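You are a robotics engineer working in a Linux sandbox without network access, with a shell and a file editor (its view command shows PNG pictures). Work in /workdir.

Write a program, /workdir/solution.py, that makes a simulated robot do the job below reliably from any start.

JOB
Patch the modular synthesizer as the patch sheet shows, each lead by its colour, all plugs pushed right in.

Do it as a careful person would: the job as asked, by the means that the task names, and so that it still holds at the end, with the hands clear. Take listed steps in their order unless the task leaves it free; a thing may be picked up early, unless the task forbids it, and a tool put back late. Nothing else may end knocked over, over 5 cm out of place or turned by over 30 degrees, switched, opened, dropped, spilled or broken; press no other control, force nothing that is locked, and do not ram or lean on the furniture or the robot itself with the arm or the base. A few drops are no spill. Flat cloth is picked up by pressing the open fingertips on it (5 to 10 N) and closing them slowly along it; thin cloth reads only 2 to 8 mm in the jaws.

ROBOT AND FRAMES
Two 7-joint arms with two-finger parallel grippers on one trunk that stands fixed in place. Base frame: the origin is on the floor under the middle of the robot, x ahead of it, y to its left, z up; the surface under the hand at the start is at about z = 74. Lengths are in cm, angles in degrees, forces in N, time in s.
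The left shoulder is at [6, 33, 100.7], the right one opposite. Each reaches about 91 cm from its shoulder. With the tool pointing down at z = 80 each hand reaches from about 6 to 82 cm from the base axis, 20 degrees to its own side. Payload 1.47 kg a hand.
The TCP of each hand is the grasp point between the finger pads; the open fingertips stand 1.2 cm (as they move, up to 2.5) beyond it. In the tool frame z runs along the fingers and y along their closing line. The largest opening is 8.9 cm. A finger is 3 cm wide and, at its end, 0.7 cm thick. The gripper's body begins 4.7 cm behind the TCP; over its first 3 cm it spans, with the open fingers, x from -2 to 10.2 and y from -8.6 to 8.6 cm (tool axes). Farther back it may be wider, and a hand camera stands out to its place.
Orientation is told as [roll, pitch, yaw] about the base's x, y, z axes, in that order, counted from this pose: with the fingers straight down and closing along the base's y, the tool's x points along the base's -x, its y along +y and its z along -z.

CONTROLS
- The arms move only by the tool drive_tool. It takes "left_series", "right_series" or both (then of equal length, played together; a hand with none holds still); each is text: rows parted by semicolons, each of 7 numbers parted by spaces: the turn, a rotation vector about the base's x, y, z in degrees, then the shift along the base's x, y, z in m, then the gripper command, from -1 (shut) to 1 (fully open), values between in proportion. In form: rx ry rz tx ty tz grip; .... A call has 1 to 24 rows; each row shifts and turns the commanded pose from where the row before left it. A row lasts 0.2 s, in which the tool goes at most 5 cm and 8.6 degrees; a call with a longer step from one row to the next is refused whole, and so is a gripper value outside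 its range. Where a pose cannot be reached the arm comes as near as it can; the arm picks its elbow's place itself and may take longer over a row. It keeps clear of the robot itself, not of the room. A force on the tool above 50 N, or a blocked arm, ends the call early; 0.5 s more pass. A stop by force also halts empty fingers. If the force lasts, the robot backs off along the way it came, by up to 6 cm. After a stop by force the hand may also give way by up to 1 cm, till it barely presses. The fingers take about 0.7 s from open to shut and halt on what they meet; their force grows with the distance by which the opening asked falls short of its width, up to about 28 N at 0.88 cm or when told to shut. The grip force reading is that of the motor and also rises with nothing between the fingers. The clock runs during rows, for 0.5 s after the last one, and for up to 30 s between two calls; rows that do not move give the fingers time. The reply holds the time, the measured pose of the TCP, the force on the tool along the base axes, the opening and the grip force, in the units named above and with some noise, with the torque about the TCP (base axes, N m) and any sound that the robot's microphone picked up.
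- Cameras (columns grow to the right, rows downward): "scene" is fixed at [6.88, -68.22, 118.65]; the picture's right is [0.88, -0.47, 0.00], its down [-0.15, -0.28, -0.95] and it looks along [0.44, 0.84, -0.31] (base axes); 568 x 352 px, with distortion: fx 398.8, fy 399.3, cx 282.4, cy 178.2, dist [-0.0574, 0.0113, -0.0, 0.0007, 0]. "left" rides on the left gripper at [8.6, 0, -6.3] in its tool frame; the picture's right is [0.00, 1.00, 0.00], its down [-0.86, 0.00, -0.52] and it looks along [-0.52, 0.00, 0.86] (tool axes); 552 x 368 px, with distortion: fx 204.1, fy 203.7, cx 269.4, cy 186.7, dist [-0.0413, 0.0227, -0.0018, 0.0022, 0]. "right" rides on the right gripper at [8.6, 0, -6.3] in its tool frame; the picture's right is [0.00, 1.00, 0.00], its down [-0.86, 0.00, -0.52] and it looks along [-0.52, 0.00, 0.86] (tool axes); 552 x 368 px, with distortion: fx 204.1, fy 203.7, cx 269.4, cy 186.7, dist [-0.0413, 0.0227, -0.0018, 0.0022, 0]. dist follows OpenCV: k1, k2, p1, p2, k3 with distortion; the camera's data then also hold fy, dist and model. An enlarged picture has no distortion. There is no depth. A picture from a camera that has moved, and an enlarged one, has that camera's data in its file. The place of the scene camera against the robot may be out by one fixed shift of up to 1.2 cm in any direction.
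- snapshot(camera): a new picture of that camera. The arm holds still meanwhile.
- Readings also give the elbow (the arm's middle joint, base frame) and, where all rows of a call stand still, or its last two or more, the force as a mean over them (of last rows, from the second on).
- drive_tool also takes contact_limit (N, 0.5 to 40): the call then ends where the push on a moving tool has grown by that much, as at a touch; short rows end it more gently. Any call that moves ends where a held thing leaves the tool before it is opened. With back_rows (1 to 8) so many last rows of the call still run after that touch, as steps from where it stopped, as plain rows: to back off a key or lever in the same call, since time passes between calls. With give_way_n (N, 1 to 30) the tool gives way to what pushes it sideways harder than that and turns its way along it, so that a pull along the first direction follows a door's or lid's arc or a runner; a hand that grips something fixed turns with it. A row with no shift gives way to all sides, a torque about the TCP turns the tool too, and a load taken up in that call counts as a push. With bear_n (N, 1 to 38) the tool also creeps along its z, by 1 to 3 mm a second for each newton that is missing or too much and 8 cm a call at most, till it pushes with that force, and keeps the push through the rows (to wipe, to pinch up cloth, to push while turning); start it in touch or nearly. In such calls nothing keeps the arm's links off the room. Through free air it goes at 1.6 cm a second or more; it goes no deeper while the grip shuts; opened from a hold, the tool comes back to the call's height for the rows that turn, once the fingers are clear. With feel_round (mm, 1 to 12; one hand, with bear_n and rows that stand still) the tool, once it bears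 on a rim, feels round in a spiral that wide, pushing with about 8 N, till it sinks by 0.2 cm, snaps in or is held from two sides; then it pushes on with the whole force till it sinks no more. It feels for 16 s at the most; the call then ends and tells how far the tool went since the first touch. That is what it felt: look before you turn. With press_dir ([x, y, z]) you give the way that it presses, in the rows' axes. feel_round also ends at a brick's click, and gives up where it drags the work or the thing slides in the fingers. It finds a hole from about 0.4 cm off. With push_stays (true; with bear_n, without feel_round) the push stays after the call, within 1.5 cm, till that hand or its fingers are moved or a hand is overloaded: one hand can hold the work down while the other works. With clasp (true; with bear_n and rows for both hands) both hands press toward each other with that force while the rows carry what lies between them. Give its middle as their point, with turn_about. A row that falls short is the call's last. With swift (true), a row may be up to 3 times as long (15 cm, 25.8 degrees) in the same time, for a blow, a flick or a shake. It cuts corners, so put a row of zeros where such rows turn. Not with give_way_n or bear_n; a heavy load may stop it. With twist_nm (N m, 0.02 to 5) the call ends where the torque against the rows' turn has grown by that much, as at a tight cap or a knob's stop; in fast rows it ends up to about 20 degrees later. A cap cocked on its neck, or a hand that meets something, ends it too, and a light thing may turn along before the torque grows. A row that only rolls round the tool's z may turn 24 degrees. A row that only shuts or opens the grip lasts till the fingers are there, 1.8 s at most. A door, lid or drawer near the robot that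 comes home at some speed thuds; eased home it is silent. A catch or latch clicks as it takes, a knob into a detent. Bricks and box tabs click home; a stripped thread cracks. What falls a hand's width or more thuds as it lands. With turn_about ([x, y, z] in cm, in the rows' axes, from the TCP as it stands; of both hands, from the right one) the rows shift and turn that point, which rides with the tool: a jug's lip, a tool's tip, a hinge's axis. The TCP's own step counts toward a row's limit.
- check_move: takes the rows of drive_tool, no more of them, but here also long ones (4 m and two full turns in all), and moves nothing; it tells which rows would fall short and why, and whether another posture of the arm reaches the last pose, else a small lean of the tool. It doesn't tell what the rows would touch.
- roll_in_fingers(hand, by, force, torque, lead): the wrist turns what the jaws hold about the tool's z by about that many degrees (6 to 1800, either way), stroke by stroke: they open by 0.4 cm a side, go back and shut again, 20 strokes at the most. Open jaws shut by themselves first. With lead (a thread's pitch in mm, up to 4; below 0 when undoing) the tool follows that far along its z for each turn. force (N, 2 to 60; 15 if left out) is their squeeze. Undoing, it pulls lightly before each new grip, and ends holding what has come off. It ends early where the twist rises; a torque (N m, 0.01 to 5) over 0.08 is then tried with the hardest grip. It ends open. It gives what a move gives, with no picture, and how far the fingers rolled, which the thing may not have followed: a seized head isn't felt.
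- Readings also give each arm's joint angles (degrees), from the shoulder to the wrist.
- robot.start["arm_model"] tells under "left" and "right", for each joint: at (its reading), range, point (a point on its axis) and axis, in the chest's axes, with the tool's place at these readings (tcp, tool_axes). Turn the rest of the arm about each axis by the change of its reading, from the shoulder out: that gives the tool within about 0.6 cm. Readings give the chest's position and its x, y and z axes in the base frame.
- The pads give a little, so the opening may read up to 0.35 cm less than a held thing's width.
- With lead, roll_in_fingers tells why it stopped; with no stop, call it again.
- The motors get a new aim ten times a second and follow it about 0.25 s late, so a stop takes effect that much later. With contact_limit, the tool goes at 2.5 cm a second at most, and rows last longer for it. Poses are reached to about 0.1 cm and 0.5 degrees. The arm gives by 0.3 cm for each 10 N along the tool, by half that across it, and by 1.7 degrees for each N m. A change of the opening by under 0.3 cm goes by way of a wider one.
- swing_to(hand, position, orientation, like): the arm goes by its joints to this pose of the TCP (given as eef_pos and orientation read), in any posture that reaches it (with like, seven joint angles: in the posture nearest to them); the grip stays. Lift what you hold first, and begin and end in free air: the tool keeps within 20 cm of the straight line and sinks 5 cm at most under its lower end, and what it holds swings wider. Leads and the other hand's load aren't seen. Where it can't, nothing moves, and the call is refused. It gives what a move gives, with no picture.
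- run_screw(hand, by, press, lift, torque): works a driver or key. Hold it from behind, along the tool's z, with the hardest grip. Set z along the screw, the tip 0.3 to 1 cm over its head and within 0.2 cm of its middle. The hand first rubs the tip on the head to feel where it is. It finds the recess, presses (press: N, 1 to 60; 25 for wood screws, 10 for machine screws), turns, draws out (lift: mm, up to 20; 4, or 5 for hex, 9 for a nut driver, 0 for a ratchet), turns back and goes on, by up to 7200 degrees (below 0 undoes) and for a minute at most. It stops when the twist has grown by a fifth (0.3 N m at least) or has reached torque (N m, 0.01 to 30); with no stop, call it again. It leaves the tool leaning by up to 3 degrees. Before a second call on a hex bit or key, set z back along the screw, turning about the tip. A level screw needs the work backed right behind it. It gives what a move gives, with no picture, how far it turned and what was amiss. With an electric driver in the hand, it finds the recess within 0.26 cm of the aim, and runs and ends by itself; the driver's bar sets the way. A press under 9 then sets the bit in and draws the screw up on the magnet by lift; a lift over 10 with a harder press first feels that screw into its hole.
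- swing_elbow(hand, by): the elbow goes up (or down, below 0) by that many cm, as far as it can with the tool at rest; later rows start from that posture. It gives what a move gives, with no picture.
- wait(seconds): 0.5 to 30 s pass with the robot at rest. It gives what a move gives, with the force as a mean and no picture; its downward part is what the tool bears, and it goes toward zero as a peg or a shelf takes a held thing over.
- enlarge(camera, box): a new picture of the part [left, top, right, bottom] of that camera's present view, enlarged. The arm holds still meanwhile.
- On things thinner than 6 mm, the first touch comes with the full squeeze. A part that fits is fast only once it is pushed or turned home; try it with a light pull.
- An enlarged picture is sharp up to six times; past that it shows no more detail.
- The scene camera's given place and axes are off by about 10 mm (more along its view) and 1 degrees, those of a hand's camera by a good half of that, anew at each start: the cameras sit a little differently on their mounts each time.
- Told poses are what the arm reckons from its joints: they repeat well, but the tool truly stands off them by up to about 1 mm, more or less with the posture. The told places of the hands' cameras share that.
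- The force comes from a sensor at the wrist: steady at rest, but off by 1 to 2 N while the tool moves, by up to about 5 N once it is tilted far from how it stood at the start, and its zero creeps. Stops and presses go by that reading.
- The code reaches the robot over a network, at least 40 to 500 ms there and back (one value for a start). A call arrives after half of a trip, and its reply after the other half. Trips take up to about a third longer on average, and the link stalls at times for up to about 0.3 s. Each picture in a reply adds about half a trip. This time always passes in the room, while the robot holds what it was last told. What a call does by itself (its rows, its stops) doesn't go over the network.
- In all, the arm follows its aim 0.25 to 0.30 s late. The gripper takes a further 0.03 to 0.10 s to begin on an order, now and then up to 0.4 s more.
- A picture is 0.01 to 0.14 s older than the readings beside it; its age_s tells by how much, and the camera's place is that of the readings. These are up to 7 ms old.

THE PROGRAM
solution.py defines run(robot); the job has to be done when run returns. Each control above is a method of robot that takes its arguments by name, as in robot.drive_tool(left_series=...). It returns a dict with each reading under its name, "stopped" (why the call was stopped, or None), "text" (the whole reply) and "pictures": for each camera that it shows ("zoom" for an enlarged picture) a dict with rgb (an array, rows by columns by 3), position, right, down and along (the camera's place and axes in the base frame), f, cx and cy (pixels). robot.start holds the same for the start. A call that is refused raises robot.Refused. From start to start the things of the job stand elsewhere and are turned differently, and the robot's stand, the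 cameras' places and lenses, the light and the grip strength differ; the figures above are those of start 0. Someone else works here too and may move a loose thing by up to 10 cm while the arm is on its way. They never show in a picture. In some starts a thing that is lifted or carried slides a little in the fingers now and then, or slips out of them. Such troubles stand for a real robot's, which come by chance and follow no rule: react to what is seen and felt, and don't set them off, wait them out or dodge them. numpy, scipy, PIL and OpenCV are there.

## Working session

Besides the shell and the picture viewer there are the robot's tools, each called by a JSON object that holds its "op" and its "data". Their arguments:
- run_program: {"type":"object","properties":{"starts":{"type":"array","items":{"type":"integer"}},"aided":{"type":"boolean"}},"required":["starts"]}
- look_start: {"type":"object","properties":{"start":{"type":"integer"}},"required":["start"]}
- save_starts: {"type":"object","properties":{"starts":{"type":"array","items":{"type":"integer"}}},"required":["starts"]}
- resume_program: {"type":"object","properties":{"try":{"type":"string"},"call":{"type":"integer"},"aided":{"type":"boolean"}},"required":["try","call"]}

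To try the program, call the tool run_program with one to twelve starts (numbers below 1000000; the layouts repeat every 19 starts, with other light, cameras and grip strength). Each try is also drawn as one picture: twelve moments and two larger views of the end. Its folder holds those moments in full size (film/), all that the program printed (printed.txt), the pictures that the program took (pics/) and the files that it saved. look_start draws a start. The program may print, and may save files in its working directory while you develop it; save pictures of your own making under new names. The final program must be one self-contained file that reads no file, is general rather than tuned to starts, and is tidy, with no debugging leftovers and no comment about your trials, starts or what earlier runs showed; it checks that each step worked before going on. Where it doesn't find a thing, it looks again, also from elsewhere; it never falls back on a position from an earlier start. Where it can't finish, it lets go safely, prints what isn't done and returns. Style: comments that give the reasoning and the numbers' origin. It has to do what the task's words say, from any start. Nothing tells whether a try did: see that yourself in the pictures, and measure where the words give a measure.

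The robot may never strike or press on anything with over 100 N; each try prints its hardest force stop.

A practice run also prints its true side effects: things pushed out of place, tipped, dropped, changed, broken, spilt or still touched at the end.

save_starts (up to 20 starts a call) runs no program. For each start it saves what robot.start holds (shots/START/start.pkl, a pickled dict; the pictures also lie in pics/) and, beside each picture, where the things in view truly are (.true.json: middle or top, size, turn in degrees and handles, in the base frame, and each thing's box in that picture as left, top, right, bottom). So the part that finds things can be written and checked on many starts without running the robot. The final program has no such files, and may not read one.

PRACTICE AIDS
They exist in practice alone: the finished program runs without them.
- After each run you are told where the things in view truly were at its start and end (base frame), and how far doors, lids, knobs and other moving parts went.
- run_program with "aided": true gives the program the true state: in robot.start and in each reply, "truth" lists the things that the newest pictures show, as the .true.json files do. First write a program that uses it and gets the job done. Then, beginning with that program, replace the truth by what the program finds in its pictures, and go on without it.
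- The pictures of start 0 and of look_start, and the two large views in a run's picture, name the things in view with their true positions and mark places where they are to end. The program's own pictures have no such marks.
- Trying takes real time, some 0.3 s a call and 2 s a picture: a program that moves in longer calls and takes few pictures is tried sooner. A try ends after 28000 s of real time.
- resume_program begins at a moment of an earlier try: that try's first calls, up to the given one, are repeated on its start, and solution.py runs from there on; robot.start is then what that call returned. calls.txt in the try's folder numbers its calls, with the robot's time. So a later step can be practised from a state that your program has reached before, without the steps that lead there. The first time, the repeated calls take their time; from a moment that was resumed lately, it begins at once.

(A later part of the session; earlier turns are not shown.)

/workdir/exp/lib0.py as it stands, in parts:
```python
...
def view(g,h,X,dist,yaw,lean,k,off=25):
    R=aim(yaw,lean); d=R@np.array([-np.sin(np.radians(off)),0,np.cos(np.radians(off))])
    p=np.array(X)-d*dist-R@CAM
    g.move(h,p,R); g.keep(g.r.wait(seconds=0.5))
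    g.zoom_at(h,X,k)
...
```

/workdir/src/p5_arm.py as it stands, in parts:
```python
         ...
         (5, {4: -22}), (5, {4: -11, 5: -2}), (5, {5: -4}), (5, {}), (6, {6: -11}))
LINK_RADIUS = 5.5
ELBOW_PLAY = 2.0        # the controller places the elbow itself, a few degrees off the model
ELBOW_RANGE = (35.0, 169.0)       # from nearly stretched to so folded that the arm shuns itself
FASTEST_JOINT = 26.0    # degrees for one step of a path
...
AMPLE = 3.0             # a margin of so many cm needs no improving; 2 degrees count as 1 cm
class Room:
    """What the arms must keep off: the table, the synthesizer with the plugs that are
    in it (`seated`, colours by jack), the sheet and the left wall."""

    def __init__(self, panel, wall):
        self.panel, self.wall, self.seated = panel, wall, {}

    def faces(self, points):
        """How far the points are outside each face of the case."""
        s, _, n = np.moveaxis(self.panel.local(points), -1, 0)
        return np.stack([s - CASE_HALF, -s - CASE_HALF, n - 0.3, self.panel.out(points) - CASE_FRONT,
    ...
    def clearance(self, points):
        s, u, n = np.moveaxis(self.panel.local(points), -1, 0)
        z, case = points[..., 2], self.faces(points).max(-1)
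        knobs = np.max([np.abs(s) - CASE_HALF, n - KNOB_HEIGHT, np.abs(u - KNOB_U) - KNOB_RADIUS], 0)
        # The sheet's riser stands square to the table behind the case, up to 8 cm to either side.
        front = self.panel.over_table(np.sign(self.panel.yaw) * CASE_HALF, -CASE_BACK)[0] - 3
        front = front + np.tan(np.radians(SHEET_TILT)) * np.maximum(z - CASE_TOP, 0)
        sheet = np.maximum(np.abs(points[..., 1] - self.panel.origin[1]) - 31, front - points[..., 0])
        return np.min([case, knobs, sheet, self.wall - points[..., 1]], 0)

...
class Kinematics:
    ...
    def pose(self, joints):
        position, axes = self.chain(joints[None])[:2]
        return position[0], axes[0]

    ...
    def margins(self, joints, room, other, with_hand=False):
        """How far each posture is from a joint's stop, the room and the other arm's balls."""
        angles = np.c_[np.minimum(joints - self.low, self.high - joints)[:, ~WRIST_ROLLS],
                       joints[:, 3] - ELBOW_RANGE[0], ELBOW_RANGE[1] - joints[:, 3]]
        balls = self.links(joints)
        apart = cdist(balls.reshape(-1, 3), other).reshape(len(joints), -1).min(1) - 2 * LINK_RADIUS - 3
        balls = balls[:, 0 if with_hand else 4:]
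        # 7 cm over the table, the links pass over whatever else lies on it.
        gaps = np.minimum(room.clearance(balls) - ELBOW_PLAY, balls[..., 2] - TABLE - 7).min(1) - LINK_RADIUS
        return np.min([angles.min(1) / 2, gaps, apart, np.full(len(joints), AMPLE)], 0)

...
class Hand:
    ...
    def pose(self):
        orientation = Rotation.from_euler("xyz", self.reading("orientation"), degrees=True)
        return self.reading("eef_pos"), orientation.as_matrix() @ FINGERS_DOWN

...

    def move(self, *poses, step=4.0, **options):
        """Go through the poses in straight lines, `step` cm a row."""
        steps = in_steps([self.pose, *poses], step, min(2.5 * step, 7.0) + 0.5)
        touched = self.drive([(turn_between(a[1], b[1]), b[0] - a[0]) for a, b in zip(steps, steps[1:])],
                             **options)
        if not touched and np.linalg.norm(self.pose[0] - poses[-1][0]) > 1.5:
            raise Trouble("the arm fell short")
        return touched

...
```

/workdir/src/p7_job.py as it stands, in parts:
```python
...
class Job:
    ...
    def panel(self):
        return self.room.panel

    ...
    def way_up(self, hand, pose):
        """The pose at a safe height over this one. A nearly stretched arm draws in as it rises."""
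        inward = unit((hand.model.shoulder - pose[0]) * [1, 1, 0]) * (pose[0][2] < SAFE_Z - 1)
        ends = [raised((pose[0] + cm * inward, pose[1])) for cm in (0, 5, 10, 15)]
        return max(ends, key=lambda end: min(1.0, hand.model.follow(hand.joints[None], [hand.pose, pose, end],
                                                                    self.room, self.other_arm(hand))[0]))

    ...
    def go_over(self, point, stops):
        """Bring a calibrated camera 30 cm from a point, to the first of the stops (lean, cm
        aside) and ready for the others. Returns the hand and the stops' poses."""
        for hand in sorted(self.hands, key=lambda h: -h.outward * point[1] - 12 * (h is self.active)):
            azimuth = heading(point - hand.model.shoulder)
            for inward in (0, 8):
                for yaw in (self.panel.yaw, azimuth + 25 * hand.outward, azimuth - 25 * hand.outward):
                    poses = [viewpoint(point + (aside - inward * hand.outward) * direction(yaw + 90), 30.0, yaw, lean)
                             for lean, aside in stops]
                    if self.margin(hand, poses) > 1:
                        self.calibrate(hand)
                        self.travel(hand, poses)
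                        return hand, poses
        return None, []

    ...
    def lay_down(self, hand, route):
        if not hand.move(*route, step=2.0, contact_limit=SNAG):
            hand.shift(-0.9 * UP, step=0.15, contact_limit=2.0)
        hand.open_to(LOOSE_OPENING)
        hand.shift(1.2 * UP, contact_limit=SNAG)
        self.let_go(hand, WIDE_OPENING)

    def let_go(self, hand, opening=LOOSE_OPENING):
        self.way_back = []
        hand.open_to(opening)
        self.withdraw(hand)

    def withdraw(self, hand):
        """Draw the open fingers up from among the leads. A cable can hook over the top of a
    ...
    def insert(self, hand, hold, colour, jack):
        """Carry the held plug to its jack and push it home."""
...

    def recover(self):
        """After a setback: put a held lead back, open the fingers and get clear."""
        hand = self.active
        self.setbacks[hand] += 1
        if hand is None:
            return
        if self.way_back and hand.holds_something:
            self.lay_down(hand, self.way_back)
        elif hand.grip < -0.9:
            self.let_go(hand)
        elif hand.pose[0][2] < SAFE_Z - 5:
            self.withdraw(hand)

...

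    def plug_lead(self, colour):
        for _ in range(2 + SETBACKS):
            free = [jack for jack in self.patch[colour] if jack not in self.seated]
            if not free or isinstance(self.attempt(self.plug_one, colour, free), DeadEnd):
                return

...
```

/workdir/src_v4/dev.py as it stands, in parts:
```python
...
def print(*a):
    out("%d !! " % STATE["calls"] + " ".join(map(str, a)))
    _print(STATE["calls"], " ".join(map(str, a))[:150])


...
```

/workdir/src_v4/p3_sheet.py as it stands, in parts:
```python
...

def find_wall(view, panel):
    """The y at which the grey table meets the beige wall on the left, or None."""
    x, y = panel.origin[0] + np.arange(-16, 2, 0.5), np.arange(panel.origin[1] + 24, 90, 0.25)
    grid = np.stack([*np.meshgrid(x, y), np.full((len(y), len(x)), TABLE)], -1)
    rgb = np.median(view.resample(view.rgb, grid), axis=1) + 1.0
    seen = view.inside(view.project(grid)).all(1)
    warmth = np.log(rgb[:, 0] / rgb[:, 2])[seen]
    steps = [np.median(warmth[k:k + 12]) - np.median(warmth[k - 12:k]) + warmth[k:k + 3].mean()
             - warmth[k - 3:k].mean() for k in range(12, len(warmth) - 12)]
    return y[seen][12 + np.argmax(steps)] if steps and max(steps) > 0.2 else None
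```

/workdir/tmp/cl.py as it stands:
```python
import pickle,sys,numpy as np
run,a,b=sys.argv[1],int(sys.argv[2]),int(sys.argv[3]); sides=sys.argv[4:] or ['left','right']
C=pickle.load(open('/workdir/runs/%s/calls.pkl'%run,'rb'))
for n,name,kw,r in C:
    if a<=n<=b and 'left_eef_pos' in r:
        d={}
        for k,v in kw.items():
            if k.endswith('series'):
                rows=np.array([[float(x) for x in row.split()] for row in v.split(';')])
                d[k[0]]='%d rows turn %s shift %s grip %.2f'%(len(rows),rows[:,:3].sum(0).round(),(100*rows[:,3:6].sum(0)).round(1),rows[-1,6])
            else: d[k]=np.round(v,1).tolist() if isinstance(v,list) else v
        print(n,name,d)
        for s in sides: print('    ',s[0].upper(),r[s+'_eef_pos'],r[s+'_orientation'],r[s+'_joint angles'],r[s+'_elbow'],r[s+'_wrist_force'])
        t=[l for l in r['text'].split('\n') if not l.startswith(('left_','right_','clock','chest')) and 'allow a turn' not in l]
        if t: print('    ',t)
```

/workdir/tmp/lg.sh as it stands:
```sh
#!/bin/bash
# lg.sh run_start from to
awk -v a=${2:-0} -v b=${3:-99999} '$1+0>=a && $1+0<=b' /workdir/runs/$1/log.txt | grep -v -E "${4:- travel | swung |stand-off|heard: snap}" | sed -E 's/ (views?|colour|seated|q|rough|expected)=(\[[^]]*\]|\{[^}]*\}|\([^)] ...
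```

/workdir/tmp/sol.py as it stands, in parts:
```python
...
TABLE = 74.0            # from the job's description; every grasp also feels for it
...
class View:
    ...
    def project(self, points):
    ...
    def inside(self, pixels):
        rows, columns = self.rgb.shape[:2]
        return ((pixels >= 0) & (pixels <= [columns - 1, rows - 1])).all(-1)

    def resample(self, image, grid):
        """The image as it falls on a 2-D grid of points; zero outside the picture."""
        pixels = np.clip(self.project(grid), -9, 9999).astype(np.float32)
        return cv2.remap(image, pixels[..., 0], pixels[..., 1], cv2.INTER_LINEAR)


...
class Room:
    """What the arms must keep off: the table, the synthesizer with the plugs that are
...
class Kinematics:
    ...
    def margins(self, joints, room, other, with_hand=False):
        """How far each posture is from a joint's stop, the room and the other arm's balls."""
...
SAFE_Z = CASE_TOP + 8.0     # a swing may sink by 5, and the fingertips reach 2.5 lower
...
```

View /workdir/tmp/m.png

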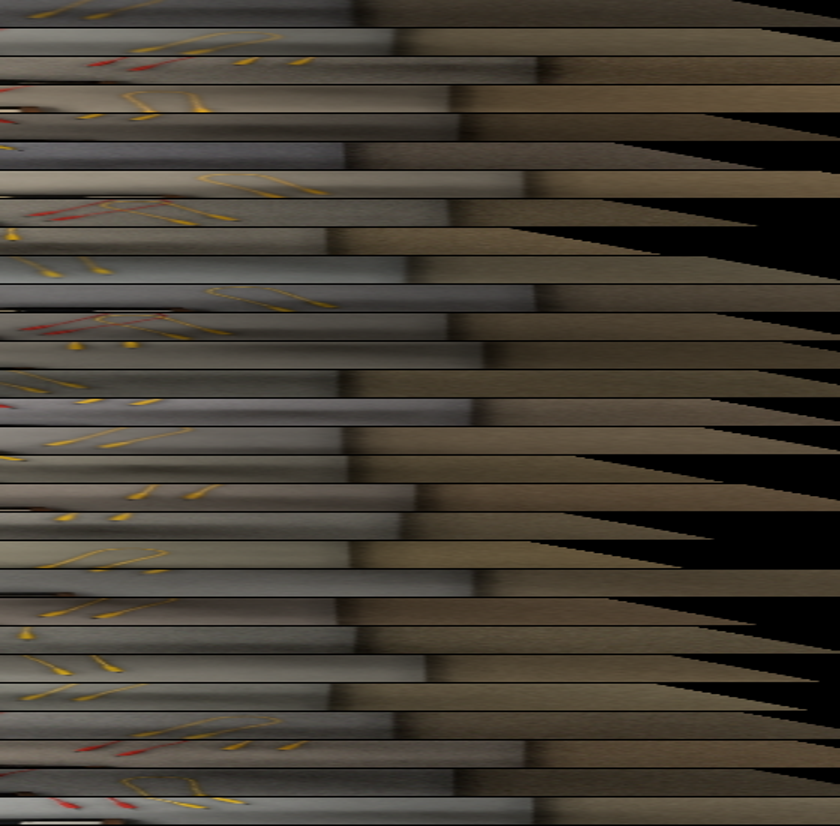

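```bash
cd /workdir && cat > tmp/sub.py <<'E'
def sub(f,a,b):
    f='/workdir/src/'+f
    s=open(f).read(); assert s.count(a)==1,(f,a,s.count(a)); open(f,'w').write(s.replace(a,b))
E
grep -n "DBG" src/p7_job.py | cut -c1-110 | head -40; sed -n '/def attempt/,/return setback/p' src/p7_job.py; sed -n '/    def travel/,/def go_over/p' src/p7_job.py
```

```text
66:        note("swung", n=len(way or ()), aim=joints, off=hand.joints - joints)  #DBG
76:        note("travel", side=hand.side, margin=margins.max(initial=-99.0), direct=direct, joints=hand.joints
149:            note("sheet", view=view, score=score, patch=patch)  #DBG
174:        note("calibrated", side=hand.side, n=len(pictures), mount=hand.mount, origin=self.panel.origin, ya
188:                    note("overview", found=board is not None, in_place=self.is_in_place(board))  #DBG
192:                            note("panel moved", origin=board.origin, yaw=board.yaw)  #DBG
218:                note("survey", views=views, colour=colour, point=place, plugs=plugs, panel=self.panel, sea
248:            rough = plug  #DBG
250:            note("fit", views=views, colour=colour, rough=rough, plug=plug)  #DBG
267:        sunk = grasp[0][2] - hand.pose[0][2]  #DBG
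269:        note("grasp", touched=touched, sunk=sunk, flat=on_table, opening=hand.reading("opening"), off=hand
291:            before = hand.reading("wrist_force")  #DBG
293:                note("caught", force=hand.reading("wrist_force") - before, at=hand.pose[0], aim=pose[0])  
317:            note("hooked", pull=pull, at=hand.pose[0])  #DBG
393:                    note("re-lay", side=hand.side, whole=whole, piece=piece, behind=-hold.position[0], too
429:                note("start over", side=hand.side, spot=spot)  #DBG
450:        note("in hand", view=view, colour=colour, expected=expected, plug=plug, d=(plug.tip - expected.tip
456:        note("stand-off", view=view, panel=self.panel, seen=seen, jack=jack, d=None if seen is None else s
465:        trace = []  #DBG
469:            trace.append("%.2f:%.0f,%.0f,%.0f" % (depth, *force))  #DBG
475:        note("press", trace=" ".join(trace), snapped=hand.snapped, rest=panel.axes @ (hand.reading("wrist_
526:            note("choice", side=hand and hand.side, colour=colour, jack=jack, plug=plug, crowd=crowds[-1],
563:                if seen:  #DBG
564:                    note("final", view=view, panel=self.panel, found={j: round(float(g), 2) for j, g in fo
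632:        print("in:", len(self.gaps), "worst %.2f" % max(self.gaps.values(), default=9))  #DBG
    def attempt(self, step, *arguments):
        """Take a step. After a setback, leave the hand empty and clear, and return what it was."""
        try:
            return step(*arguments)
        except (Trouble, ValueError) as trouble:        # a fit may also fail on a useless picture
            print(f"Setback: {trouble}.")
            setback = trouble
        for _ in range(2):
            try:
                self.recover()
                break
            except Trouble as trouble:
                print(f"Setback in getting clear: {trouble}.")
                self.way_back = []
        return setback
    def travel(self, hand, route):
        """Bring the empty hand to the route's first pose, in a posture that lasts through it."""
        if self.active not in (None, hand):
            self.park(self.active)
        self.active, over = hand, [self.way_up(hand, hand.pose), raised(route[0])]
        postures, margins = hand.model.plan(over[1:] + route, self.room, self.other_arm(hand))
        direct = self.margin_now(hand, over + route)
        note("travel", side=hand.side, margin=margins.max(initial=-99.0), direct=direct, joints=hand.joints)  #DBG
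        if (direct > max(margins.max(initial=0) - 0.7, 0) and (np.abs(hand.joints) < POSTURE_LIMITS + 3).all()
                and self.room.hand_clearance(over) > 2):
            return hand.move(*over, route[0])
        hand.move(over[0])
        # Of equally clear postures, the one that leaves the joints nearest to their middles.
        merits = margins - np.abs(postures - PARKED)[:, :6].sum(1) / 150
        for k in np.argsort(-merits)[:8]:
            if margins[k] > 0 and self.swing(hand, postures[k], over[1]):
                return hand.move(route[0])
        raise Trouble("no posture of the arm is clear")

    def park(self, hand):
        self.active = hand
        hand.move(self.way_up(hand, hand.pose))
        if not self.swing(hand, PARKED):
            raise Trouble(f"the {hand.side} arm finds no clear way back")
        self.active = None

    def go_over(self, point, stops):
```

```bash
cd /workdir && python3 - <<'E'
import sys; sys.path.insert(0,'tmp')
from sub import sub
s=open('src/p3_sheet.py').read()
a=s.index('def find_wall'); 
s=s[:a]+'''def find_wall(view, panel):
    """The y at which the grey table meets the beige wall on the left, or None. The wall lies
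    beyond the robot's beam (45), and unlike a lead it is warm all along and for 5 cm on end."""
    x, y = panel.origin[0] + np.arange(-16, 2, 0.5), np.arange(39, 90, 0.25)
    grid = np.stack([*np.meshgrid(x, y), np.full((len(y), len(x)), TABLE)], -1)
    seen = view.inside(view.project(grid)).all(1)
    rgb = cv2.blur(view.resample(view.rgb, grid) + 1.0, (5, 1))[seen]
    warmth = np.percentile(np.log(rgb[..., 0] / rgb[..., 2]), 25, axis=1)
    steps = []
    for k in range(20, len(warmth) - 20):       # the step is about 0.28; the narrow test only sharpens its place
        wide, narrow = (np.median(warmth[k:k + n]) - np.median(warmth[k - n:k]) for n in (20, 3))
        steps.append(wide + min(narrow, wide))
    return y[seen][20 + np.argmax(steps)] if steps and max(steps) > 0.2 else None

'''
open('src/p3_sheet.py','w').write(s)

sub('p5_arm.py','''ELBOW_PLAY = 2.0 ''','''MAST, MAST_RADIUS = np.array([-8.0, 0.0]), 3.5      # the robot's own, as pictured, and 1 cm that the arms leave it
ELBOW_PLAY = 2.0 ''')
sub('p5_arm.py','''    in it (`seated`, colours by jack), the sheet and the left wall."""''','''    in it (`seated`, colours by jack), the sheet, the left wall and the robot's mast."""''')
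sub('p5_arm.py','''        return np.min([case, knobs, sheet, self.wall - points[..., 1]], 0)''','''        mast = np.linalg.norm(points[..., :2] - MAST, axis=-1) - MAST_RADIUS
        return np.min([case, knobs, sheet, mast, self.wall - points[..., 1]], 0)''')
sub('p5_arm.py','''        """How far each posture is from a joint's stop, the room and the other arm's balls."""''','''        """How far each posture is from a joint's stop, itself, the room and the other arm's balls."""''')
sub('p5_arm.py','''        balls = balls[:, 0 if with_hand else 4:]
''','''        folded = np.linalg.norm(balls[:, FAR_BALLS, None] - balls[:, None, NEAR_BALLS], axis=-1).min((1, 2))
        balls = balls[:, 0 if with_hand else 4:]
''')
sub('p5_arm.py','''        return np.min([angles.min(1) / 2, gaps, apart, np.full(len(joints), AMPLE)], 0)''',
'''        return np.minimum(np.min([angles.min(1) / 2, gaps, apart, folded - 2 * LINK_RADIUS - 1], 0), AMPLE)''')
sub('p5_arm.py','''LINK_RADIUS = 5.5
''','''LINK_RADIUS = 5.5
FAR_BALLS, NEAR_BALLS = [0, 1, 2, 3, 11, 12, 13, 14], [4, 5]      # hand and forearm can meet the shoulder
''')
sub('p5_arm.py','''    def move(self, *poses, step=4.0, **options):
        """Go through the poses in straight lines, `step` cm a row."""''','''    def move(self, *poses, step=4.0, insist=True, **options):
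        """Go through the poses in straight lines, `step` cm a row; without `insist`, as far as the arm can."""''')
sub('p5_arm.py','''        if not touched and np.linalg.norm(''','''        if insist and not touched and np.linalg.norm(''')

sub('p7_job.py','''        hand.move(over[0])
''','''        hand.move(over[0], insist=False)
''')
sub('p7_job.py','''        hand.move(self.way_up(hand, hand.pose))
''','''        hand.move(self.way_up(hand, hand.pose), insist=False)
''')
sub('p7_job.py','''        for hand in sorted(self.hands, key=lambda h: -h.outward * point[1] - 12 * (h is self.active)):
''','''        for hand in sorted(self.hands, key=lambda h: 12 * (self.setbacks[h] - (h is self.active)) - h.outward * point[1]):
''')
s=open('src/p7_job.py').read()
a=s.index('    def recover(self):'); b=s.index('    def plug_lead')
s=s[:a]+'''    def get_clear(self, hand):
        """Put a held lead back, open the fingers and draw them up from among the leads."""
        if self.way_back and hand.holds_something:
            self.lay_down(hand, self.way_back)
        elif hand.grip < -0.9:
            self.let_go(hand)
        elif hand.pose[0][2] < SAFE_Z - 5:
            self.withdraw(hand)

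    def recover(self, hand):
        """Get clear, at the second go if need be, and park: a cramped posture would only fail again."""
        self.setbacks[hand] += 1
        for step in (self.get_clear, self.get_clear, self.park) if hand else ():
            try:
                step(hand)
            except Trouble as trouble:
                print(f"Setback in getting clear: {trouble}.")
            self.way_back = []

    def attempt(self, step, *arguments):
        """Take a step. After a setback, leave the hand empty and clear, and return what it was."""
        try:
            return step(*arguments)
        except (Trouble, ValueError) as trouble:        # a fit may also fail on a useless picture
            print(f"Setback: {trouble}.")
            self.recover(self.active)
            return trouble

'''+s[b:]
open('src/p7_job.py','w').write(s)
E
tail -c 300 src/p3_sheet.py; head -3 src/p4_plugs.py; python3 tmp/t3.py > tmp/t3_old.txt; python3 build.py lib; python3 tmp/wall.py | sed -E 's/([0-9]+\.[0-9])[0-9]* [0-9.]+ [0-9.]+/\1/g'; echo; python3 tmp/t3.py > tmp/t3_new.txt; paste -d'\n' tmp/t3_old.txt tmp/t3_new.txt | sed -E 's/ [0-9.]+$//' | uniq -u
```

```text
      # the step is about 0.28; the narrow test only sharpens its place
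        wide, narrow = (np.median(warmth[k:k + n]) - np.median(warmth[k - n:k]) for n in (20, 3))
        steps.append(wide + min(narrow, wide))
    return y[seen][20 + np.argmax(steps)] if steps and max(steps) > 0.2 else None



# ---------------------------------------------------------------------------- plugs
031_start100 49.5 | 031_start101 53.0 | 031_start102 64.7 | 031_start103 57.5 | 031_start107 58.2 | 031_start109 48.7 | 031_start95 63.7 | 031_start96 57.5 | 031_start98 47.2 | 031_start99 54.0 | 0 64.5 | 1 57.2 | 10 60.2 | 11 48.2 | 12 59.5 | 13 48.5 | 14 49.0 | 15 54.7 | 16 53.5 | 17 49.2 | 18 59.5 | 2 48.0 | 3 49.7 | 4 55.5 | 5 47.5 | 6 53.0 | 7 63.7 | 8 57.7 | 9 64.5 | 
 1 |y 2- 3- |r 3- -- |b 33 33 |g -3 -2 |B 3- 3- 30 | -3 -3 -3
 1 |y 2- 3- |r 3- -- |b 33 33 |g -3 -1 |B 3- 3- 3- | -3 -3 -3
 3 |y 2- 3- |r 33 33 |b -1 -- |g -2 -1 |B 3- 32 33 | -3 -3 -3
 3 |y 2- 3- |r 33 33 |b -0 -- |g -2 -1 |B 1- 31 31 | -3 -3 -3
 5 |y -- -- |r 33 23 |b 33 33 |g -3 -2 |B 3- 3- 3- | -3 -3 -3
 5 |y -- -- |r 33 23 |b 33 33 |g -3 -2 |B 2- 3- 3- | -3 -3 -3
14 |y 31 33 |r 23 33 |b -- -- |g -3 -2 |B 2- 32 3- | -3 -3 -3
14 |y 31 33 |r 23 33 |b -- -- |g -3 -2 |B 1- 32 3- | -3 -3 -3
16 |y -- -- |r 30 33 |b 23 33 |g -3 -2 |B 3- 33 33 | -3 -3 -3
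16 |y -- -- |r 30 33 |b 23 33 |g -3 -2 |B 3- 3- 3- | -3 -3 -3
17 |y 1- 1- |r 32 33 |b 33 13 |g -3 -2 |B 3- 3- 33 | -3 -3 -3
17 |y 1- 1- |r 32 23 |b 33 13 |g -3 -2 |B 3- 3- 3- | -3 -3 -3
```

```bash
cd /workdir && python3 - <<'E'
s=open('src/p3_sheet.py').read()
a=s.index('def find_wall'); 
s=s[:a]+'''def find_wall(view, panel):
    """The y at which the grey table meets the beige wall on the left, or None. The wall lies
    beyond the robot's beam, which ends at 45, and unlike a lead it stays warm for 5 cm on end."""
    x, y = panel.origin[0] + np.arange(-16, 2, 0.5), np.arange(39, 90, 0.25)
    grid = np.stack([*np.meshgrid(x, y), np.full((len(y), len(x)), TABLE)], -1)
    pixels, rgb = view.project(grid), view.resample(view.rgb, grid) + 1.0
    clear = view.inside(pixels) & (pixels[..., 1] < view.picture["cy"] + 0.08 * view.f)      # of the fingers
    seen = clear.sum(1) >= 6
    warmth = np.nanmedian(np.where(clear, np.log(rgb[..., 0] / rgb[..., 2]), np.nan)[seen], axis=1)
    steps = []
    for k in range(20, len(warmth) - 10):       # the step is about 0.28; the narrow test only sharpens its place
        wide, narrow = (np.median(warmth[k:k + n]) - np.median(warmth[k - n:k]) for n in (20, 3))
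        steps.append(wide + min(narrow, wide))
    return y[seen][20 + np.argmax(steps)] if steps and max(steps) > 0.2 else None
'''
open('src/p3_sheet.py','w').write(s)
E
python3 build.py lib; python3 tmp/wall.py | sed -E 's/([0-9]+\.[0-9])[0-9]* [0-9.]+ [0-9.]+/\1/g'; echo; awk 'length>120 && !/#DBG/ {print FILENAME": "FNR": "length}' src/p*.py; W=170 bash tmp/lg.sh 031_start101 108 135 "heard: snap|stand-off"
```

```text
031_start100 49.5 | 031_start101 53.0 | 031_start102 64.7 | 031_start103 57.5 | 031_start107 58.2 | 031_start109 48.7 | 031_start95 63.7 | 031_start96 57.5 | 031_start98 47.2 | 031_start99 54.0 | 0 64.7 | 1 57.2 | 10 60.2 | 11 48.2 | 12 59.2 | 13 48.5 | 14 49.0 | 15 54.5 | 16 53.5 | 17 49.2 | 18 59.5 | 2 48.0 | 3 49.7 | 4 55.5 | 5 47.5 | 6 53.0 | 7 63.7 | 8 57.7 | 9 64.5 | 
src/p7_job.py: 98: 122
113 t179 press trace=..1.11:0,0,0 1.10:-1,-0,4 1.12:-2,1,7 1.14:-3,1,12 1.31:-4,1,16 snapped=True rest=[ 1.13 -1.25 1.83]
115 t188 travel side=left margin=3.00 direct=3.00 joints=[ 9.5 21.2 32.2 90.6 -12.7 71. -135.6]
121 t194 survey point=[42.37 12.93 74.42] plugs=[(45.66 16.89 74.41 y-22.2 d0.4 s0.86) (42.92 13.27 74.42 y-22.4 d0.1 s0.85)] TRUE [45.81 16.87 74.5 ] y-22 d0 [43.01 13.2
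121 t194 choice side=left jack=3 plug=(42.92 13.27 74.42 y-22.4 d0.1 s0.85) crowd=0.00 merit=9.34
121 t194 travel side=left margin=1.87 direct=-99.00 joints=[ 4.6 -11.4 38.6 128.8 2. 54.4 -139. ]
125 t204 swung n=1 aim=[ 29.95 -7.39 14.78 121.29 169.86 -44.14 28.47] off=[-3.15 -0.21 3.12 0.21 0.14 0.24 -0.07]
129 t207 fit plug=(43.02 13.29 74.52 y-22.1 d0.8 s0.81) TRUE [45.81 16.87 74.5 ] y-22 d0 [43.01 13.27 74.5 ] y-22 d0
129 t207 travel side=left margin=-0.72 direct=-99.00 joints=[ 20.3 -0.7 14.1 137.5 166.8 -20. 23.5]
130 !! Setback: no posture of the arm is clear.
130 t209 travel side=left margin=3.00 direct=-99.00 joints=[ 24.8 -10.6 6.2 124.3 176.5 -42.8 10.9]
134 t216 swung n=1 aim=[ 0.33 10.18 21.81 101.17 1.32 82.43 -158.89] off=[ 0.87 -0.18 -1.11 0.23 0.38 -0.23 -0.21]
```

```bash
cd /workdir && python3 - <<'E'
import sys; sys.path.insert(0,'tmp')
from sub import sub
sub('p7_job.py','''        for hand in sorted(self.hands, key=lambda h: 12 * (self.setbacks[h] - (h is self.active)) - h.outward * point[1]):
''','''        costs = {h: 12 * (self.setbacks[h] - (h is self.active)) - h.outward * point[1] for h in self.hands}
        for hand in sorted(costs, key=costs.get):
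''')
E
python3 build.py dev
```

```text
(no output)
```

{"op": "run_program", "data": {"starts": [95,98,99,114,117,128], "aided": true}}

```text
start 95: the program ran to its end; ended at 691 s after 426 calls; force stops 0; side effects: none; picture: runs/035_start95/film.png
truly, at the start (base frame, cm): yellow synth lead middle [41.3, 40.5, 74.3]; yellow mini plug middle [48.0, 46.1, 74.5], turned -66.0 degrees; yellow mini plug middle [50.9, 42.5, 74.5], turned -66.0 degrees; red synth lead middle [32.0, 13.6, 74.3]; red mini plug middle [41.1, 17.2, 74.5], turned -81.0 degrees; red mini plug middle [40.6, 12.7, 74.5], turned -81.0 degrees; blue synth lead middle [30.7, 1.6, 74.3]; blue mini plug middle [39.2, 3.2, 74.5], turned -94.0 degrees; blue mini plug middle [40.1, -1.2, 74.5], turned -94.0 degrees; green synth lead middle [42.2, -18.5, 74.3]; green mini plug middle [51.9, -19.5, 74.5], turned -109.0 degrees; green mini plug middle [49.4, -23.3, 74.5], turned -109.0 degrees; amplifier offset knob middle [51.7, -1.0, 85.9], turned to 25.0 degrees (shut -140.0, open 140.0); amplifier gain knob middle [51.8, 3.2, 85.9], turned to -40.0 degrees (shut -140.0, open 140.0); envelope decay knob middle [52.0, 8.6, 85.9], turned to 70.0 degrees (shut -140.0, open 140.0); filter resonance knob middle [52.1, 14.0, 85.9], turned to 25.0 degrees (shut -140.0, open 140.0)
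truly, at the end (base frame, cm): yellow synth lead middle [43.6, 21.5, 79.3]; yellow mini plug middle [49.3, 16.2, 80.6], turned -71.0 degrees; yellow mini plug middle [49.6, 28.2, 80.6], turned -91.0 degrees; red synth lead middle [40.9, 21.3, 81.3]; red mini plug middle [49.5, 22.2, 80.6], turned -94.0 degrees; red mini plug middle [49.4, 19.2, 80.6], turned -117.0 degrees; blue synth lead middle [40.9, 9.8, 80.4]; blue mini plug middle [49.2, 13.2, 80.6], turned -84.0 degrees; blue mini plug middle [48.9, 4.2, 80.6], turned -119.0 degrees; green synth lead middle [41.7, 6.4, 81.0]; green mini plug middle [48.8, 1.2, 80.6], turned -91.0 degrees; green mini plug middle [49.0, 7.2, 80.6], turned -119.0 degrees; lfo rate knob middle [52.6, 29.6, 85.9], turned to -40.0 degrees (shut -140.0, open 140.0); oscillator tune knob middle [52.4, 23.6, 85.9], turned to 25.0 degrees (shut -140.0, open 140.0); filter frequency knob middle [52.3, 18.2, 85.9], turned to -40.0 degrees (shut -140.0, open 140.0); filter resonance knob middle [52.1, 14.0, 85.9], turned to 25.0 degrees (shut -140.0, open 140.0)
truly, parts that move: amplifier offset knob turns from -140 (shut) to 140 (open) degrees: 25 at the start, 25 to 25 on the way, 25 at the end; amplifier gain knob turns from -140 (shut) to 140 (open) degrees: -40 at the start, -40 to -40 on the way, -40 at the end; envelope decay knob turns from -140 (shut) to 140 (open) degrees: 70 at the start, 70 to 70 on the way, 70 at the end; filter resonance knob turns from -140 (shut) to 140 (open) degrees: 25 at the start, 25 to 25 on the way, 25 at the end; lfo rate knob turns from -140 (shut) to 140 (open) degrees: -40 at the start, -40 to -40 on the way, -40 at the end; oscillator tune knob turns from -140 (shut) to 140 (open) degrees: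 25 at the start, 25 to 25 on the way, 25 at the end; filter frequency knob turns from -140 (shut) to 140 (open) degrees: -40 at the start, -40 to -40 on the way, -40 at the end
426 in: 8 worst 0.14
426 All plugs are right in.

start 98: the program ran to its end; ended at 746 s after 446 calls; force stops 0; side effects: none; picture: runs/035_start98/film.png
truly, at the start (base frame, cm): yellow synth lead middle [36.0, 19.2, 74.3]; yellow mini plug middle [44.3, 21.8, 74.5], turned -89.0 degrees; yellow mini plug middle [45.6, 17.4, 74.5], turned -89.0 degrees; red synth lead middle [31.3, 5.5, 74.3]; red mini plug middle [39.1, 11.5, 74.5], turned -65.0 degrees; red mini plug middle [39.8, 7.0, 74.5], turned -65.0 degrees; blue synth lead middle [33.9, -23.1, 74.3]; blue mini plug middle [42.0, -19.9, 74.5], turned -83.0 degrees; blue mini plug middle [43.7, -24.1, 74.5], turned -83.0 degrees; green synth lead middle [39.3, -31.2, 74.3]; green mini plug middle [48.8, -29.0, 74.5], turned -89.0 degrees; green mini plug middle [47.6, -33.4, 74.5], turned -89.0 degrees; lfo rate knob middle [54.1, 10.7, 85.9], turned to -40.0 degrees (shut -140.0, open 140.0); oscillator tune knob middle [54.7, 4.8, 85.9], turned to 25.0 degrees (shut -140.0, open 140.0); filter frequency knob middle [55.3, -0.6, 85.9], turned to -40.0 degrees (shut -140.0, open 140.0); filter resonance knob middle [55.7, -4.8, 85.9], turned to 25.0 degrees (shut -140.0, open 140.0)
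truly, at the end (base frame, cm): yellow synth lead middle [46.3, 1.5, 79.3]; yellow mini plug middle [52.6, -3.0, 80.6], turned -70.0 degrees; yellow mini plug middle [51.4, 8.9, 80.6], turned -80.0 degrees; red synth lead middle [44.3, -0.3, 80.5]; red mini plug middle [52.3, 0.0, 80.6], turned -61.0 degrees; red mini plug middle [52.0, 3.0, 80.6], turned -89.0 degrees; blue synth lead middle [45.1, -11.3, 80.4]; blue mini plug middle [52.9, -6.0, 80.6], turned -68.0 degrees; blue mini plug middle [53.8, -14.9, 80.6], turned -81.0 degrees; green synth lead middle [46.1, -14.0, 81.4]; green mini plug middle [54.0, -17.9, 80.6], turned -84.0 degrees; green mini plug middle [53.5, -11.9, 80.6], turned -111.0 degrees; amplifier offset knob middle [57.1, -19.7, 85.9], turned to 25.0 degrees (shut -140.0, open 140.0); amplifier gain knob middle [56.7, -15.5, 85.9], turned to -40.0 degrees (shut -140.0, open 140.0); lfo rate knob middle [54.2, 10.7, 85.9], turned to -40.0 degrees (shut -140.0, open 140.0); envelope decay knob middle [56.2, -10.2, 85.9], turned to 70.0 degrees (shut -140.0, open 140.0)
truly, parts that move: lfo rate knob turns from -140 (shut) to 140 (open) degrees: -40 at the start, -40 to -40 on the way, -40 at the end; oscillator tune knob turns from -140 (shut) to 140 (open) degrees: 25 at the start, 25 to 25 on the way, 25 at the end; filter frequency knob turns from -140 (shut) to 140 (open) degrees: -40 at the start, -40 to -40 on the way, -40 at the end; filter resonance knob turns from -140 (shut) to 140 (open) degrees: 25 at the start, 25 to 25 on the way, 25 at the end; amplifier gain knob turns from -140 (shut) to 140 (open) degrees: -40 at the start, -40 to -40 on the way, -40 at the end; amplifier offset knob turns from -140 (shut) to 140 (open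) degrees: 25 at the start, 25 to 25 on the way, 25 at the end; envelope decay knob turns from -140 (shut) to 140 (open) degrees: 70 at the start, 70 to 70 on the way, 70 at the end
446 in: 8 worst 0.14
446 All plugs are right in.

start 99: the program ran to its end; ended at 621 s after 421 calls; force stops 0; side effects: none; picture: runs/035_start99/film.png
truly, at the start (base frame, cm): yellow synth lead middle [47.9, 24.2, 74.3]; yellow mini plug middle [55.6, 28.2, 74.5], turned -78.0 degrees; yellow mini plug middle [57.6, 24.1, 74.5], turned -78.0 degrees; red synth lead middle [44.9, 6.8, 74.3]; red mini plug middle [52.2, 13.4, 74.5], turned -61.0 degrees; red mini plug middle [53.4, 9.0, 74.5], turned -61.0 degrees; blue synth lead middle [45.0, -5.5, 74.3]; blue mini plug middle [53.6, -6.4, 74.5], turned -111.0 degrees; blue mini plug middle [53.2, -10.9, 74.5], turned -111.0 degrees; green synth lead middle [38.6, -18.1, 74.2]; green mini plug middle [48.0, -20.7, 74.5], turned -117.0 degrees; green mini plug middle [45.0, -24.0, 74.5], turned -117.0 degrees; lfo rate knob middle [64.7, 10.9, 85.9], turned to -40.0 degrees (shut -140.0, open 140.0); oscillator tune knob middle [64.6, 4.9, 85.9], turned to 25.0 degrees (shut -140.0, open 140.0); filter frequency knob middle [64.6, -0.5, 85.9], turned to -40.0 degrees (shut -140.0, open 140.0); amplifier gain knob middle [64.4, -15.5, 85.9], turned to -40.0 degrees (shut -140.0, open 140.0)
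truly, at the end (base frame, cm): yellow synth lead middle [56.3, 2.5, 78.7]; yellow mini plug middle [61.7, -2.6, 80.6], turned -69.0 degrees; yellow mini plug middle [61.8, 9.4, 80.6], turned -95.0 degrees; red synth lead middle [54.0, 0.7, 80.1]; red mini plug middle [61.7, 0.4, 80.6], turned -67.0 degrees; red mini plug middle [61.7, 3.4, 80.6], turned -86.0 degrees; blue synth lead middle [53.2, -10.2, 81.2]; blue mini plug middle [61.6, -5.6, 80.6], turned -64.0 degrees; blue mini plug middle [61.5, -14.6, 80.6], turned -90.0 degrees; green synth lead middle [53.0, -14.2, 81.4]; green mini plug middle [61.6, -11.6, 80.6], turned -96.0 degrees; green mini plug middle [61.5, -17.6, 80.6], turned -106.0 degrees
truly, parts that move: lfo rate knob turns from -140 (shut) to 140 (open) degrees: -40 at the start, -40 to -40 on the way, -40 at the end; oscillator tune knob turns from -140 (shut) to 140 (open) degrees: 25 at the start, 25 to 25 on the way, 25 at the end; filter frequency knob turns from -140 (shut) to 140 (open) degrees: -40 at the start, -40 to -40 on the way, -40 at the end; amplifier gain knob turns from -140 (shut) to 140 (open) degrees: -40 at the start, -40 to -40 on the way, -40 at the end; amplifier offset knob turns from -140 (shut) to 140 (open) degrees: 25 at the start, 25 to 25 on the way, 25 at the end; envelope decay knob turns from -140 (shut) to 140 (open) degrees: 70 at the start, 70 to 70 on the way, 70 at the end; filter resonance knob turns from -140 (shut) to 140 (open) degrees: 25 at the start, 25 to 25 on the way, 25 at the end
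421 in: 8 worst 0.18
421 All plugs are right in.

start 114: the program ran to its end; ended at 641 s after 419 calls; force stops 0; side effects: none; picture: runs/035_start114/film.png
truly, at the start (base frame, cm): yellow synth lead middle [41.3, 40.5, 74.3]; yellow mini plug middle [48.0, 46.1, 74.5], turned -66.0 degrees; yellow mini plug middle [50.9, 42.5, 74.5], turned -66.0 degrees; red synth lead middle [32.0, 13.6, 74.3]; red mini plug middle [41.1, 17.2, 74.5], turned -81.0 degrees; red mini plug middle [40.6, 12.7, 74.5], turned -81.0 degrees; blue synth lead middle [30.7, 1.6, 74.3]; blue mini plug middle [39.2, 3.2, 74.5], turned -94.0 degrees; blue mini plug middle [40.1, -1.2, 74.5], turned -94.0 degrees; green synth lead middle [42.2, -18.5, 74.3]; green mini plug middle [51.9, -19.5, 74.5], turned -109.0 degrees; green mini plug middle [49.4, -23.3, 74.5], turned -109.0 degrees; amplifier offset knob middle [51.7, -1.0, 85.9], turned to 25.0 degrees (shut -140.0, open 140.0); amplifier gain knob middle [51.8, 3.2, 85.9], turned to -40.0 degrees (shut -140.0, open 140.0); envelope decay knob middle [52.0, 8.6, 85.9], turned to 70.0 degrees (shut -140.0, open 140.0); filter resonance knob middle [52.1, 14.0, 85.9], turned to 25.0 degrees (shut -140.0, open 140.0)
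truly, at the end (base frame, cm): yellow synth lead middle [43.6, 21.5, 79.4]; yellow mini plug middle [49.3, 16.2, 80.6], turned -66.0 degrees; yellow mini plug middle [49.6, 28.2, 80.6], turned -92.0 degrees; red synth lead middle [40.9, 21.3, 81.3]; red mini plug middle [49.5, 22.2, 80.6], turned -95.0 degrees; red mini plug middle [49.4, 19.2, 80.6], turned -118.0 degrees; blue synth lead middle [40.9, 9.8, 80.4]; blue mini plug middle [49.2, 13.2, 80.6], turned -87.0 degrees; blue mini plug middle [48.9, 4.2, 80.6], turned -108.0 degrees; green synth lead middle [41.7, 6.3, 80.9]; green mini plug middle [48.8, 1.2, 80.6], turned -97.0 degrees; green mini plug middle [49.0, 7.2, 80.6], turned -108.0 degrees; lfo rate knob middle [52.6, 29.6, 85.9], turned to -40.0 degrees (shut -140.0, open 140.0); oscillator tune knob middle [52.4, 23.6, 85.9], turned to 25.0 degrees (shut -140.0, open 140.0); filter frequency knob middle [52.3, 18.2, 85.9], turned to -40.0 degrees (shut -140.0, open 140.0); filter resonance knob middle [52.1, 14.0, 85.9], turned to 25.0 degrees (shut -140.0, open 140.0)
truly, parts that move: amplifier offset knob turns from -140 (shut) to 140 (open) degrees: 25 at the start, 25 to 25 on the way, 25 at the end; amplifier gain knob turns from -140 (shut) to 140 (open) degrees: -40 at the start, -40 to -40 on the way, -40 at the end; envelope decay knob turns from -140 (shut) to 140 (open) degrees: 70 at the start, 70 to 70 on the way, 70 at the end; filter resonance knob turns from -140 (shut) to 140 (open) degrees: 25 at the start, 25 to 25 on the way, 25 at the end; lfo rate knob turns from -140 (shut) to 140 (open) degrees: -40 at the start, -40 to -40 on the way, -40 at the end; oscillator tune knob turns from -140 (shut) to 140 (open) degrees: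 25 at the start, 25 to 25 on the way, 25 at the end; filter frequency knob turns from -140 (shut) to 140 (open) degrees: -40 at the start, -40 to -40 on the way, -40 at the end
419 in: 8 worst 0.10
419 All plugs are right in.

start 117: the program ran to its end; ended at 651 s after 437 calls; force stops 0; side effects: none; picture: runs/035_start117/film.png
truly, at the start (base frame, cm): yellow synth lead middle [36.0, 19.2, 74.3]; yellow mini plug middle [44.3, 21.8, 74.5], turned -89.0 degrees; yellow mini plug middle [45.6, 17.4, 74.5], turned -89.0 degrees; red synth lead middle [31.3, 5.5, 74.3]; red mini plug middle [39.1, 11.5, 74.5], turned -65.0 degrees; red mini plug middle [39.8, 7.0, 74.5], turned -65.0 degrees; blue synth lead middle [33.9, -23.1, 74.3]; blue mini plug middle [42.0, -19.9, 74.5], turned -83.0 degrees; blue mini plug middle [43.7, -24.1, 74.5], turned -83.0 degrees; green synth lead middle [39.3, -31.2, 74.3]; green mini plug middle [48.8, -29.0, 74.5], turned -89.0 degrees; green mini plug middle [47.6, -33.4, 74.5], turned -89.0 degrees; lfo rate knob middle [54.1, 10.7, 85.9], turned to -40.0 degrees (shut -140.0, open 140.0); oscillator tune knob middle [54.7, 4.8, 85.9], turned to 25.0 degrees (shut -140.0, open 140.0); filter frequency knob middle [55.3, -0.6, 85.9], turned to -40.0 degrees (shut -140.0, open 140.0); filter resonance knob middle [55.7, -4.8, 85.9], turned to 25.0 degrees (shut -140.0, open 140.0)
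truly, at the end (base frame, cm): yellow synth lead middle [46.2, 1.6, 79.4]; yellow mini plug middle [52.6, -3.0, 80.6], turned -70.0 degrees; yellow mini plug middle [51.4, 8.9, 80.6], turned -84.0 degrees; red synth lead middle [44.5, -0.4, 80.2]; red mini plug middle [52.3, 0.0, 80.6], turned -67.0 degrees; red mini plug middle [52.0, 3.0, 80.6], turned -83.0 degrees; blue synth lead middle [45.0, -11.6, 81.3]; blue mini plug middle [52.9, -6.0, 80.6], turned -62.0 degrees; blue mini plug middle [53.8, -14.9, 80.6], turned -84.0 degrees; green synth lead middle [45.2, -15.6, 81.3]; green mini plug middle [53.5, -11.9, 80.6], turned -86.0 degrees; green mini plug middle [54.0, -17.9, 80.6], turned -101.0 degrees; amplifier offset knob middle [57.1, -19.7, 85.9], turned to 25.0 degrees (shut -140.0, open 140.0); amplifier gain knob middle [56.7, -15.5, 85.9], turned to -40.0 degrees (shut -140.0, open 140.0); lfo rate knob middle [54.2, 10.7, 85.9], turned to -40.0 degrees (shut -140.0, open 140.0); envelope decay knob middle [56.2, -10.2, 85.9], turned to 70.0 degrees (shut -140.0, open 140.0)
truly, parts that move: lfo rate knob turns from -140 (shut) to 140 (open) degrees: -40 at the start, -40 to -40 on the way, -40 at the end; oscillator tune knob turns from -140 (shut) to 140 (open) degrees: 25 at the start, 25 to 25 on the way, 25 at the end; filter frequency knob turns from -140 (shut) to 140 (open) degrees: -40 at the start, -40 to -40 on the way, -40 at the end; filter resonance knob turns from -140 (shut) to 140 (open) degrees: 25 at the start, 25 to 25 on the way, 25 at the end; amplifier gain knob turns from -140 (shut) to 140 (open) degrees: -40 at the start, -40 to -40 on the way, -40 at the end; amplifier offset knob turns from -140 (shut) to 140 (open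) degrees: 25 at the start, 25 to 25 on the way, 25 at the end; envelope decay knob turns from -140 (shut) to 140 (open) degrees: 70 at the start, 70 to 70 on the way, 70 at the end
437 in: 8 worst 0.14
437 All plugs are right in.

start 128: the program ran to its end; ended at 658 s after 429 calls; force stops 0; side effects: none; picture: runs/035_start128/film.png
truly, at the start (base frame, cm): yellow synth lead middle [35.5, 13.4, 74.3]; yellow mini plug middle [40.9, 20.2, 74.5], turned -54.0 degrees; yellow mini plug middle [44.5, 17.4, 74.5], turned -54.0 degrees; red synth lead middle [31.5, 0.8, 74.3]; red mini plug middle [41.3, 1.4, 74.5], turned -99.0 degrees; red mini plug middle [39.4, -2.8, 74.5], turned -99.0 degrees; blue synth lead middle [35.8, -19.8, 74.3]; blue mini plug middle [42.5, -14.4, 74.5], turned -66.0 degrees; blue mini plug middle [45.4, -18.0, 74.5], turned -66.0 degrees; green synth lead middle [31.4, -22.9, 74.4]; green mini plug middle [40.7, -24.0, 74.6], turned -109.0 degrees; green mini plug middle [39.2, -27.0, 74.5], turned -106.0 degrees; lfo rate knob middle [58.8, 13.3, 85.9], turned to -40.0 degrees (shut -140.0, open 140.0); amplifier offset knob middle [54.8, -17.1, 85.9], turned to 25.0 degrees (shut -140.0, open 140.0); oscillator tune knob middle [58.0, 7.3, 85.9], turned to 25.0 degrees (shut -140.0, open 140.0); amplifier gain knob middle [55.4, -12.9, 85.9], turned to -40.0 degrees (shut -140.0, open 140.0)
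truly, at the end (base frame, cm): yellow synth lead middle [46.8, 7.1, 80.7]; yellow mini plug middle [55.7, 12.1, 80.6], turned -76.0 degrees; yellow mini plug middle [54.1, 0.2, 80.6], turned -102.0 degrees; red synth lead middle [46.2, 6.2, 81.7]; red mini plug middle [54.9, 6.2, 80.6], turned -97.0 degrees; red mini plug middle [54.5, 3.2, 80.6], turned -122.0 degrees; blue synth lead middle [46.9, -5.9, 79.6]; blue mini plug middle [52.6, -11.6, 80.6], turned -105.0 degrees; blue mini plug middle [53.8, -2.7, 80.6], turned -119.0 degrees; green synth lead middle [46.0, -8.6, 80.4]; green mini plug middle [52.2, -14.6, 80.6], turned -104.0 degrees; green mini plug middle [53.0, -8.7, 80.6], turned -122.0 degrees; amplifier offset knob middle [54.8, -17.1, 85.9], turned to 25.0 degrees (shut -140.0, open 140.0); amplifier gain knob middle [55.4, -12.9, 85.9], turned to -40.0 degrees (shut -140.0, open 140.0); lfo rate knob middle [58.8, 13.3, 85.9], turned to -40.0 degrees (shut -140.0, open 140.0); envelope decay knob middle [56.1, -7.6, 85.9], turned to 70.0 degrees (shut -140.0, open 140.0)
truly, parts that move: lfo rate knob turns from -140 (shut) to 140 (open) degrees: -40 at the start, -40 to -40 on the way, -40 at the end; amplifier offset knob turns from -140 (shut) to 140 (open) degrees: 25 at the start, 25 to 25 on the way, 25 at the end; oscillator tune knob turns from -140 (shut) to 140 (open) degrees: 25 at the start, 25 to 25 on the way, 25 at the end; amplifier gain knob turns from -140 (shut) to 140 (open) degrees: -40 at the start, -40 to -40 on the way, -40 at the end; envelope decay knob turns from -140 (shut) to 140 (open) degrees: 70 at the start, 70 to 70 on the way, 70 at the end; filter resonance knob turns from -140 (shut) to 140 (open) degrees: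 25 at the start, 25 to 25 on the way, 25 at the end; filter frequency knob turns from -140 (shut) to 140 (open) degrees: -40 at the start, -40 to -40 on the way, -40 at the end
429 in: 8 worst 0.14
429 All plugs are right in.
```

```bash
cd /workdir && cp -r src src_v5
```

```text
(no output)
```

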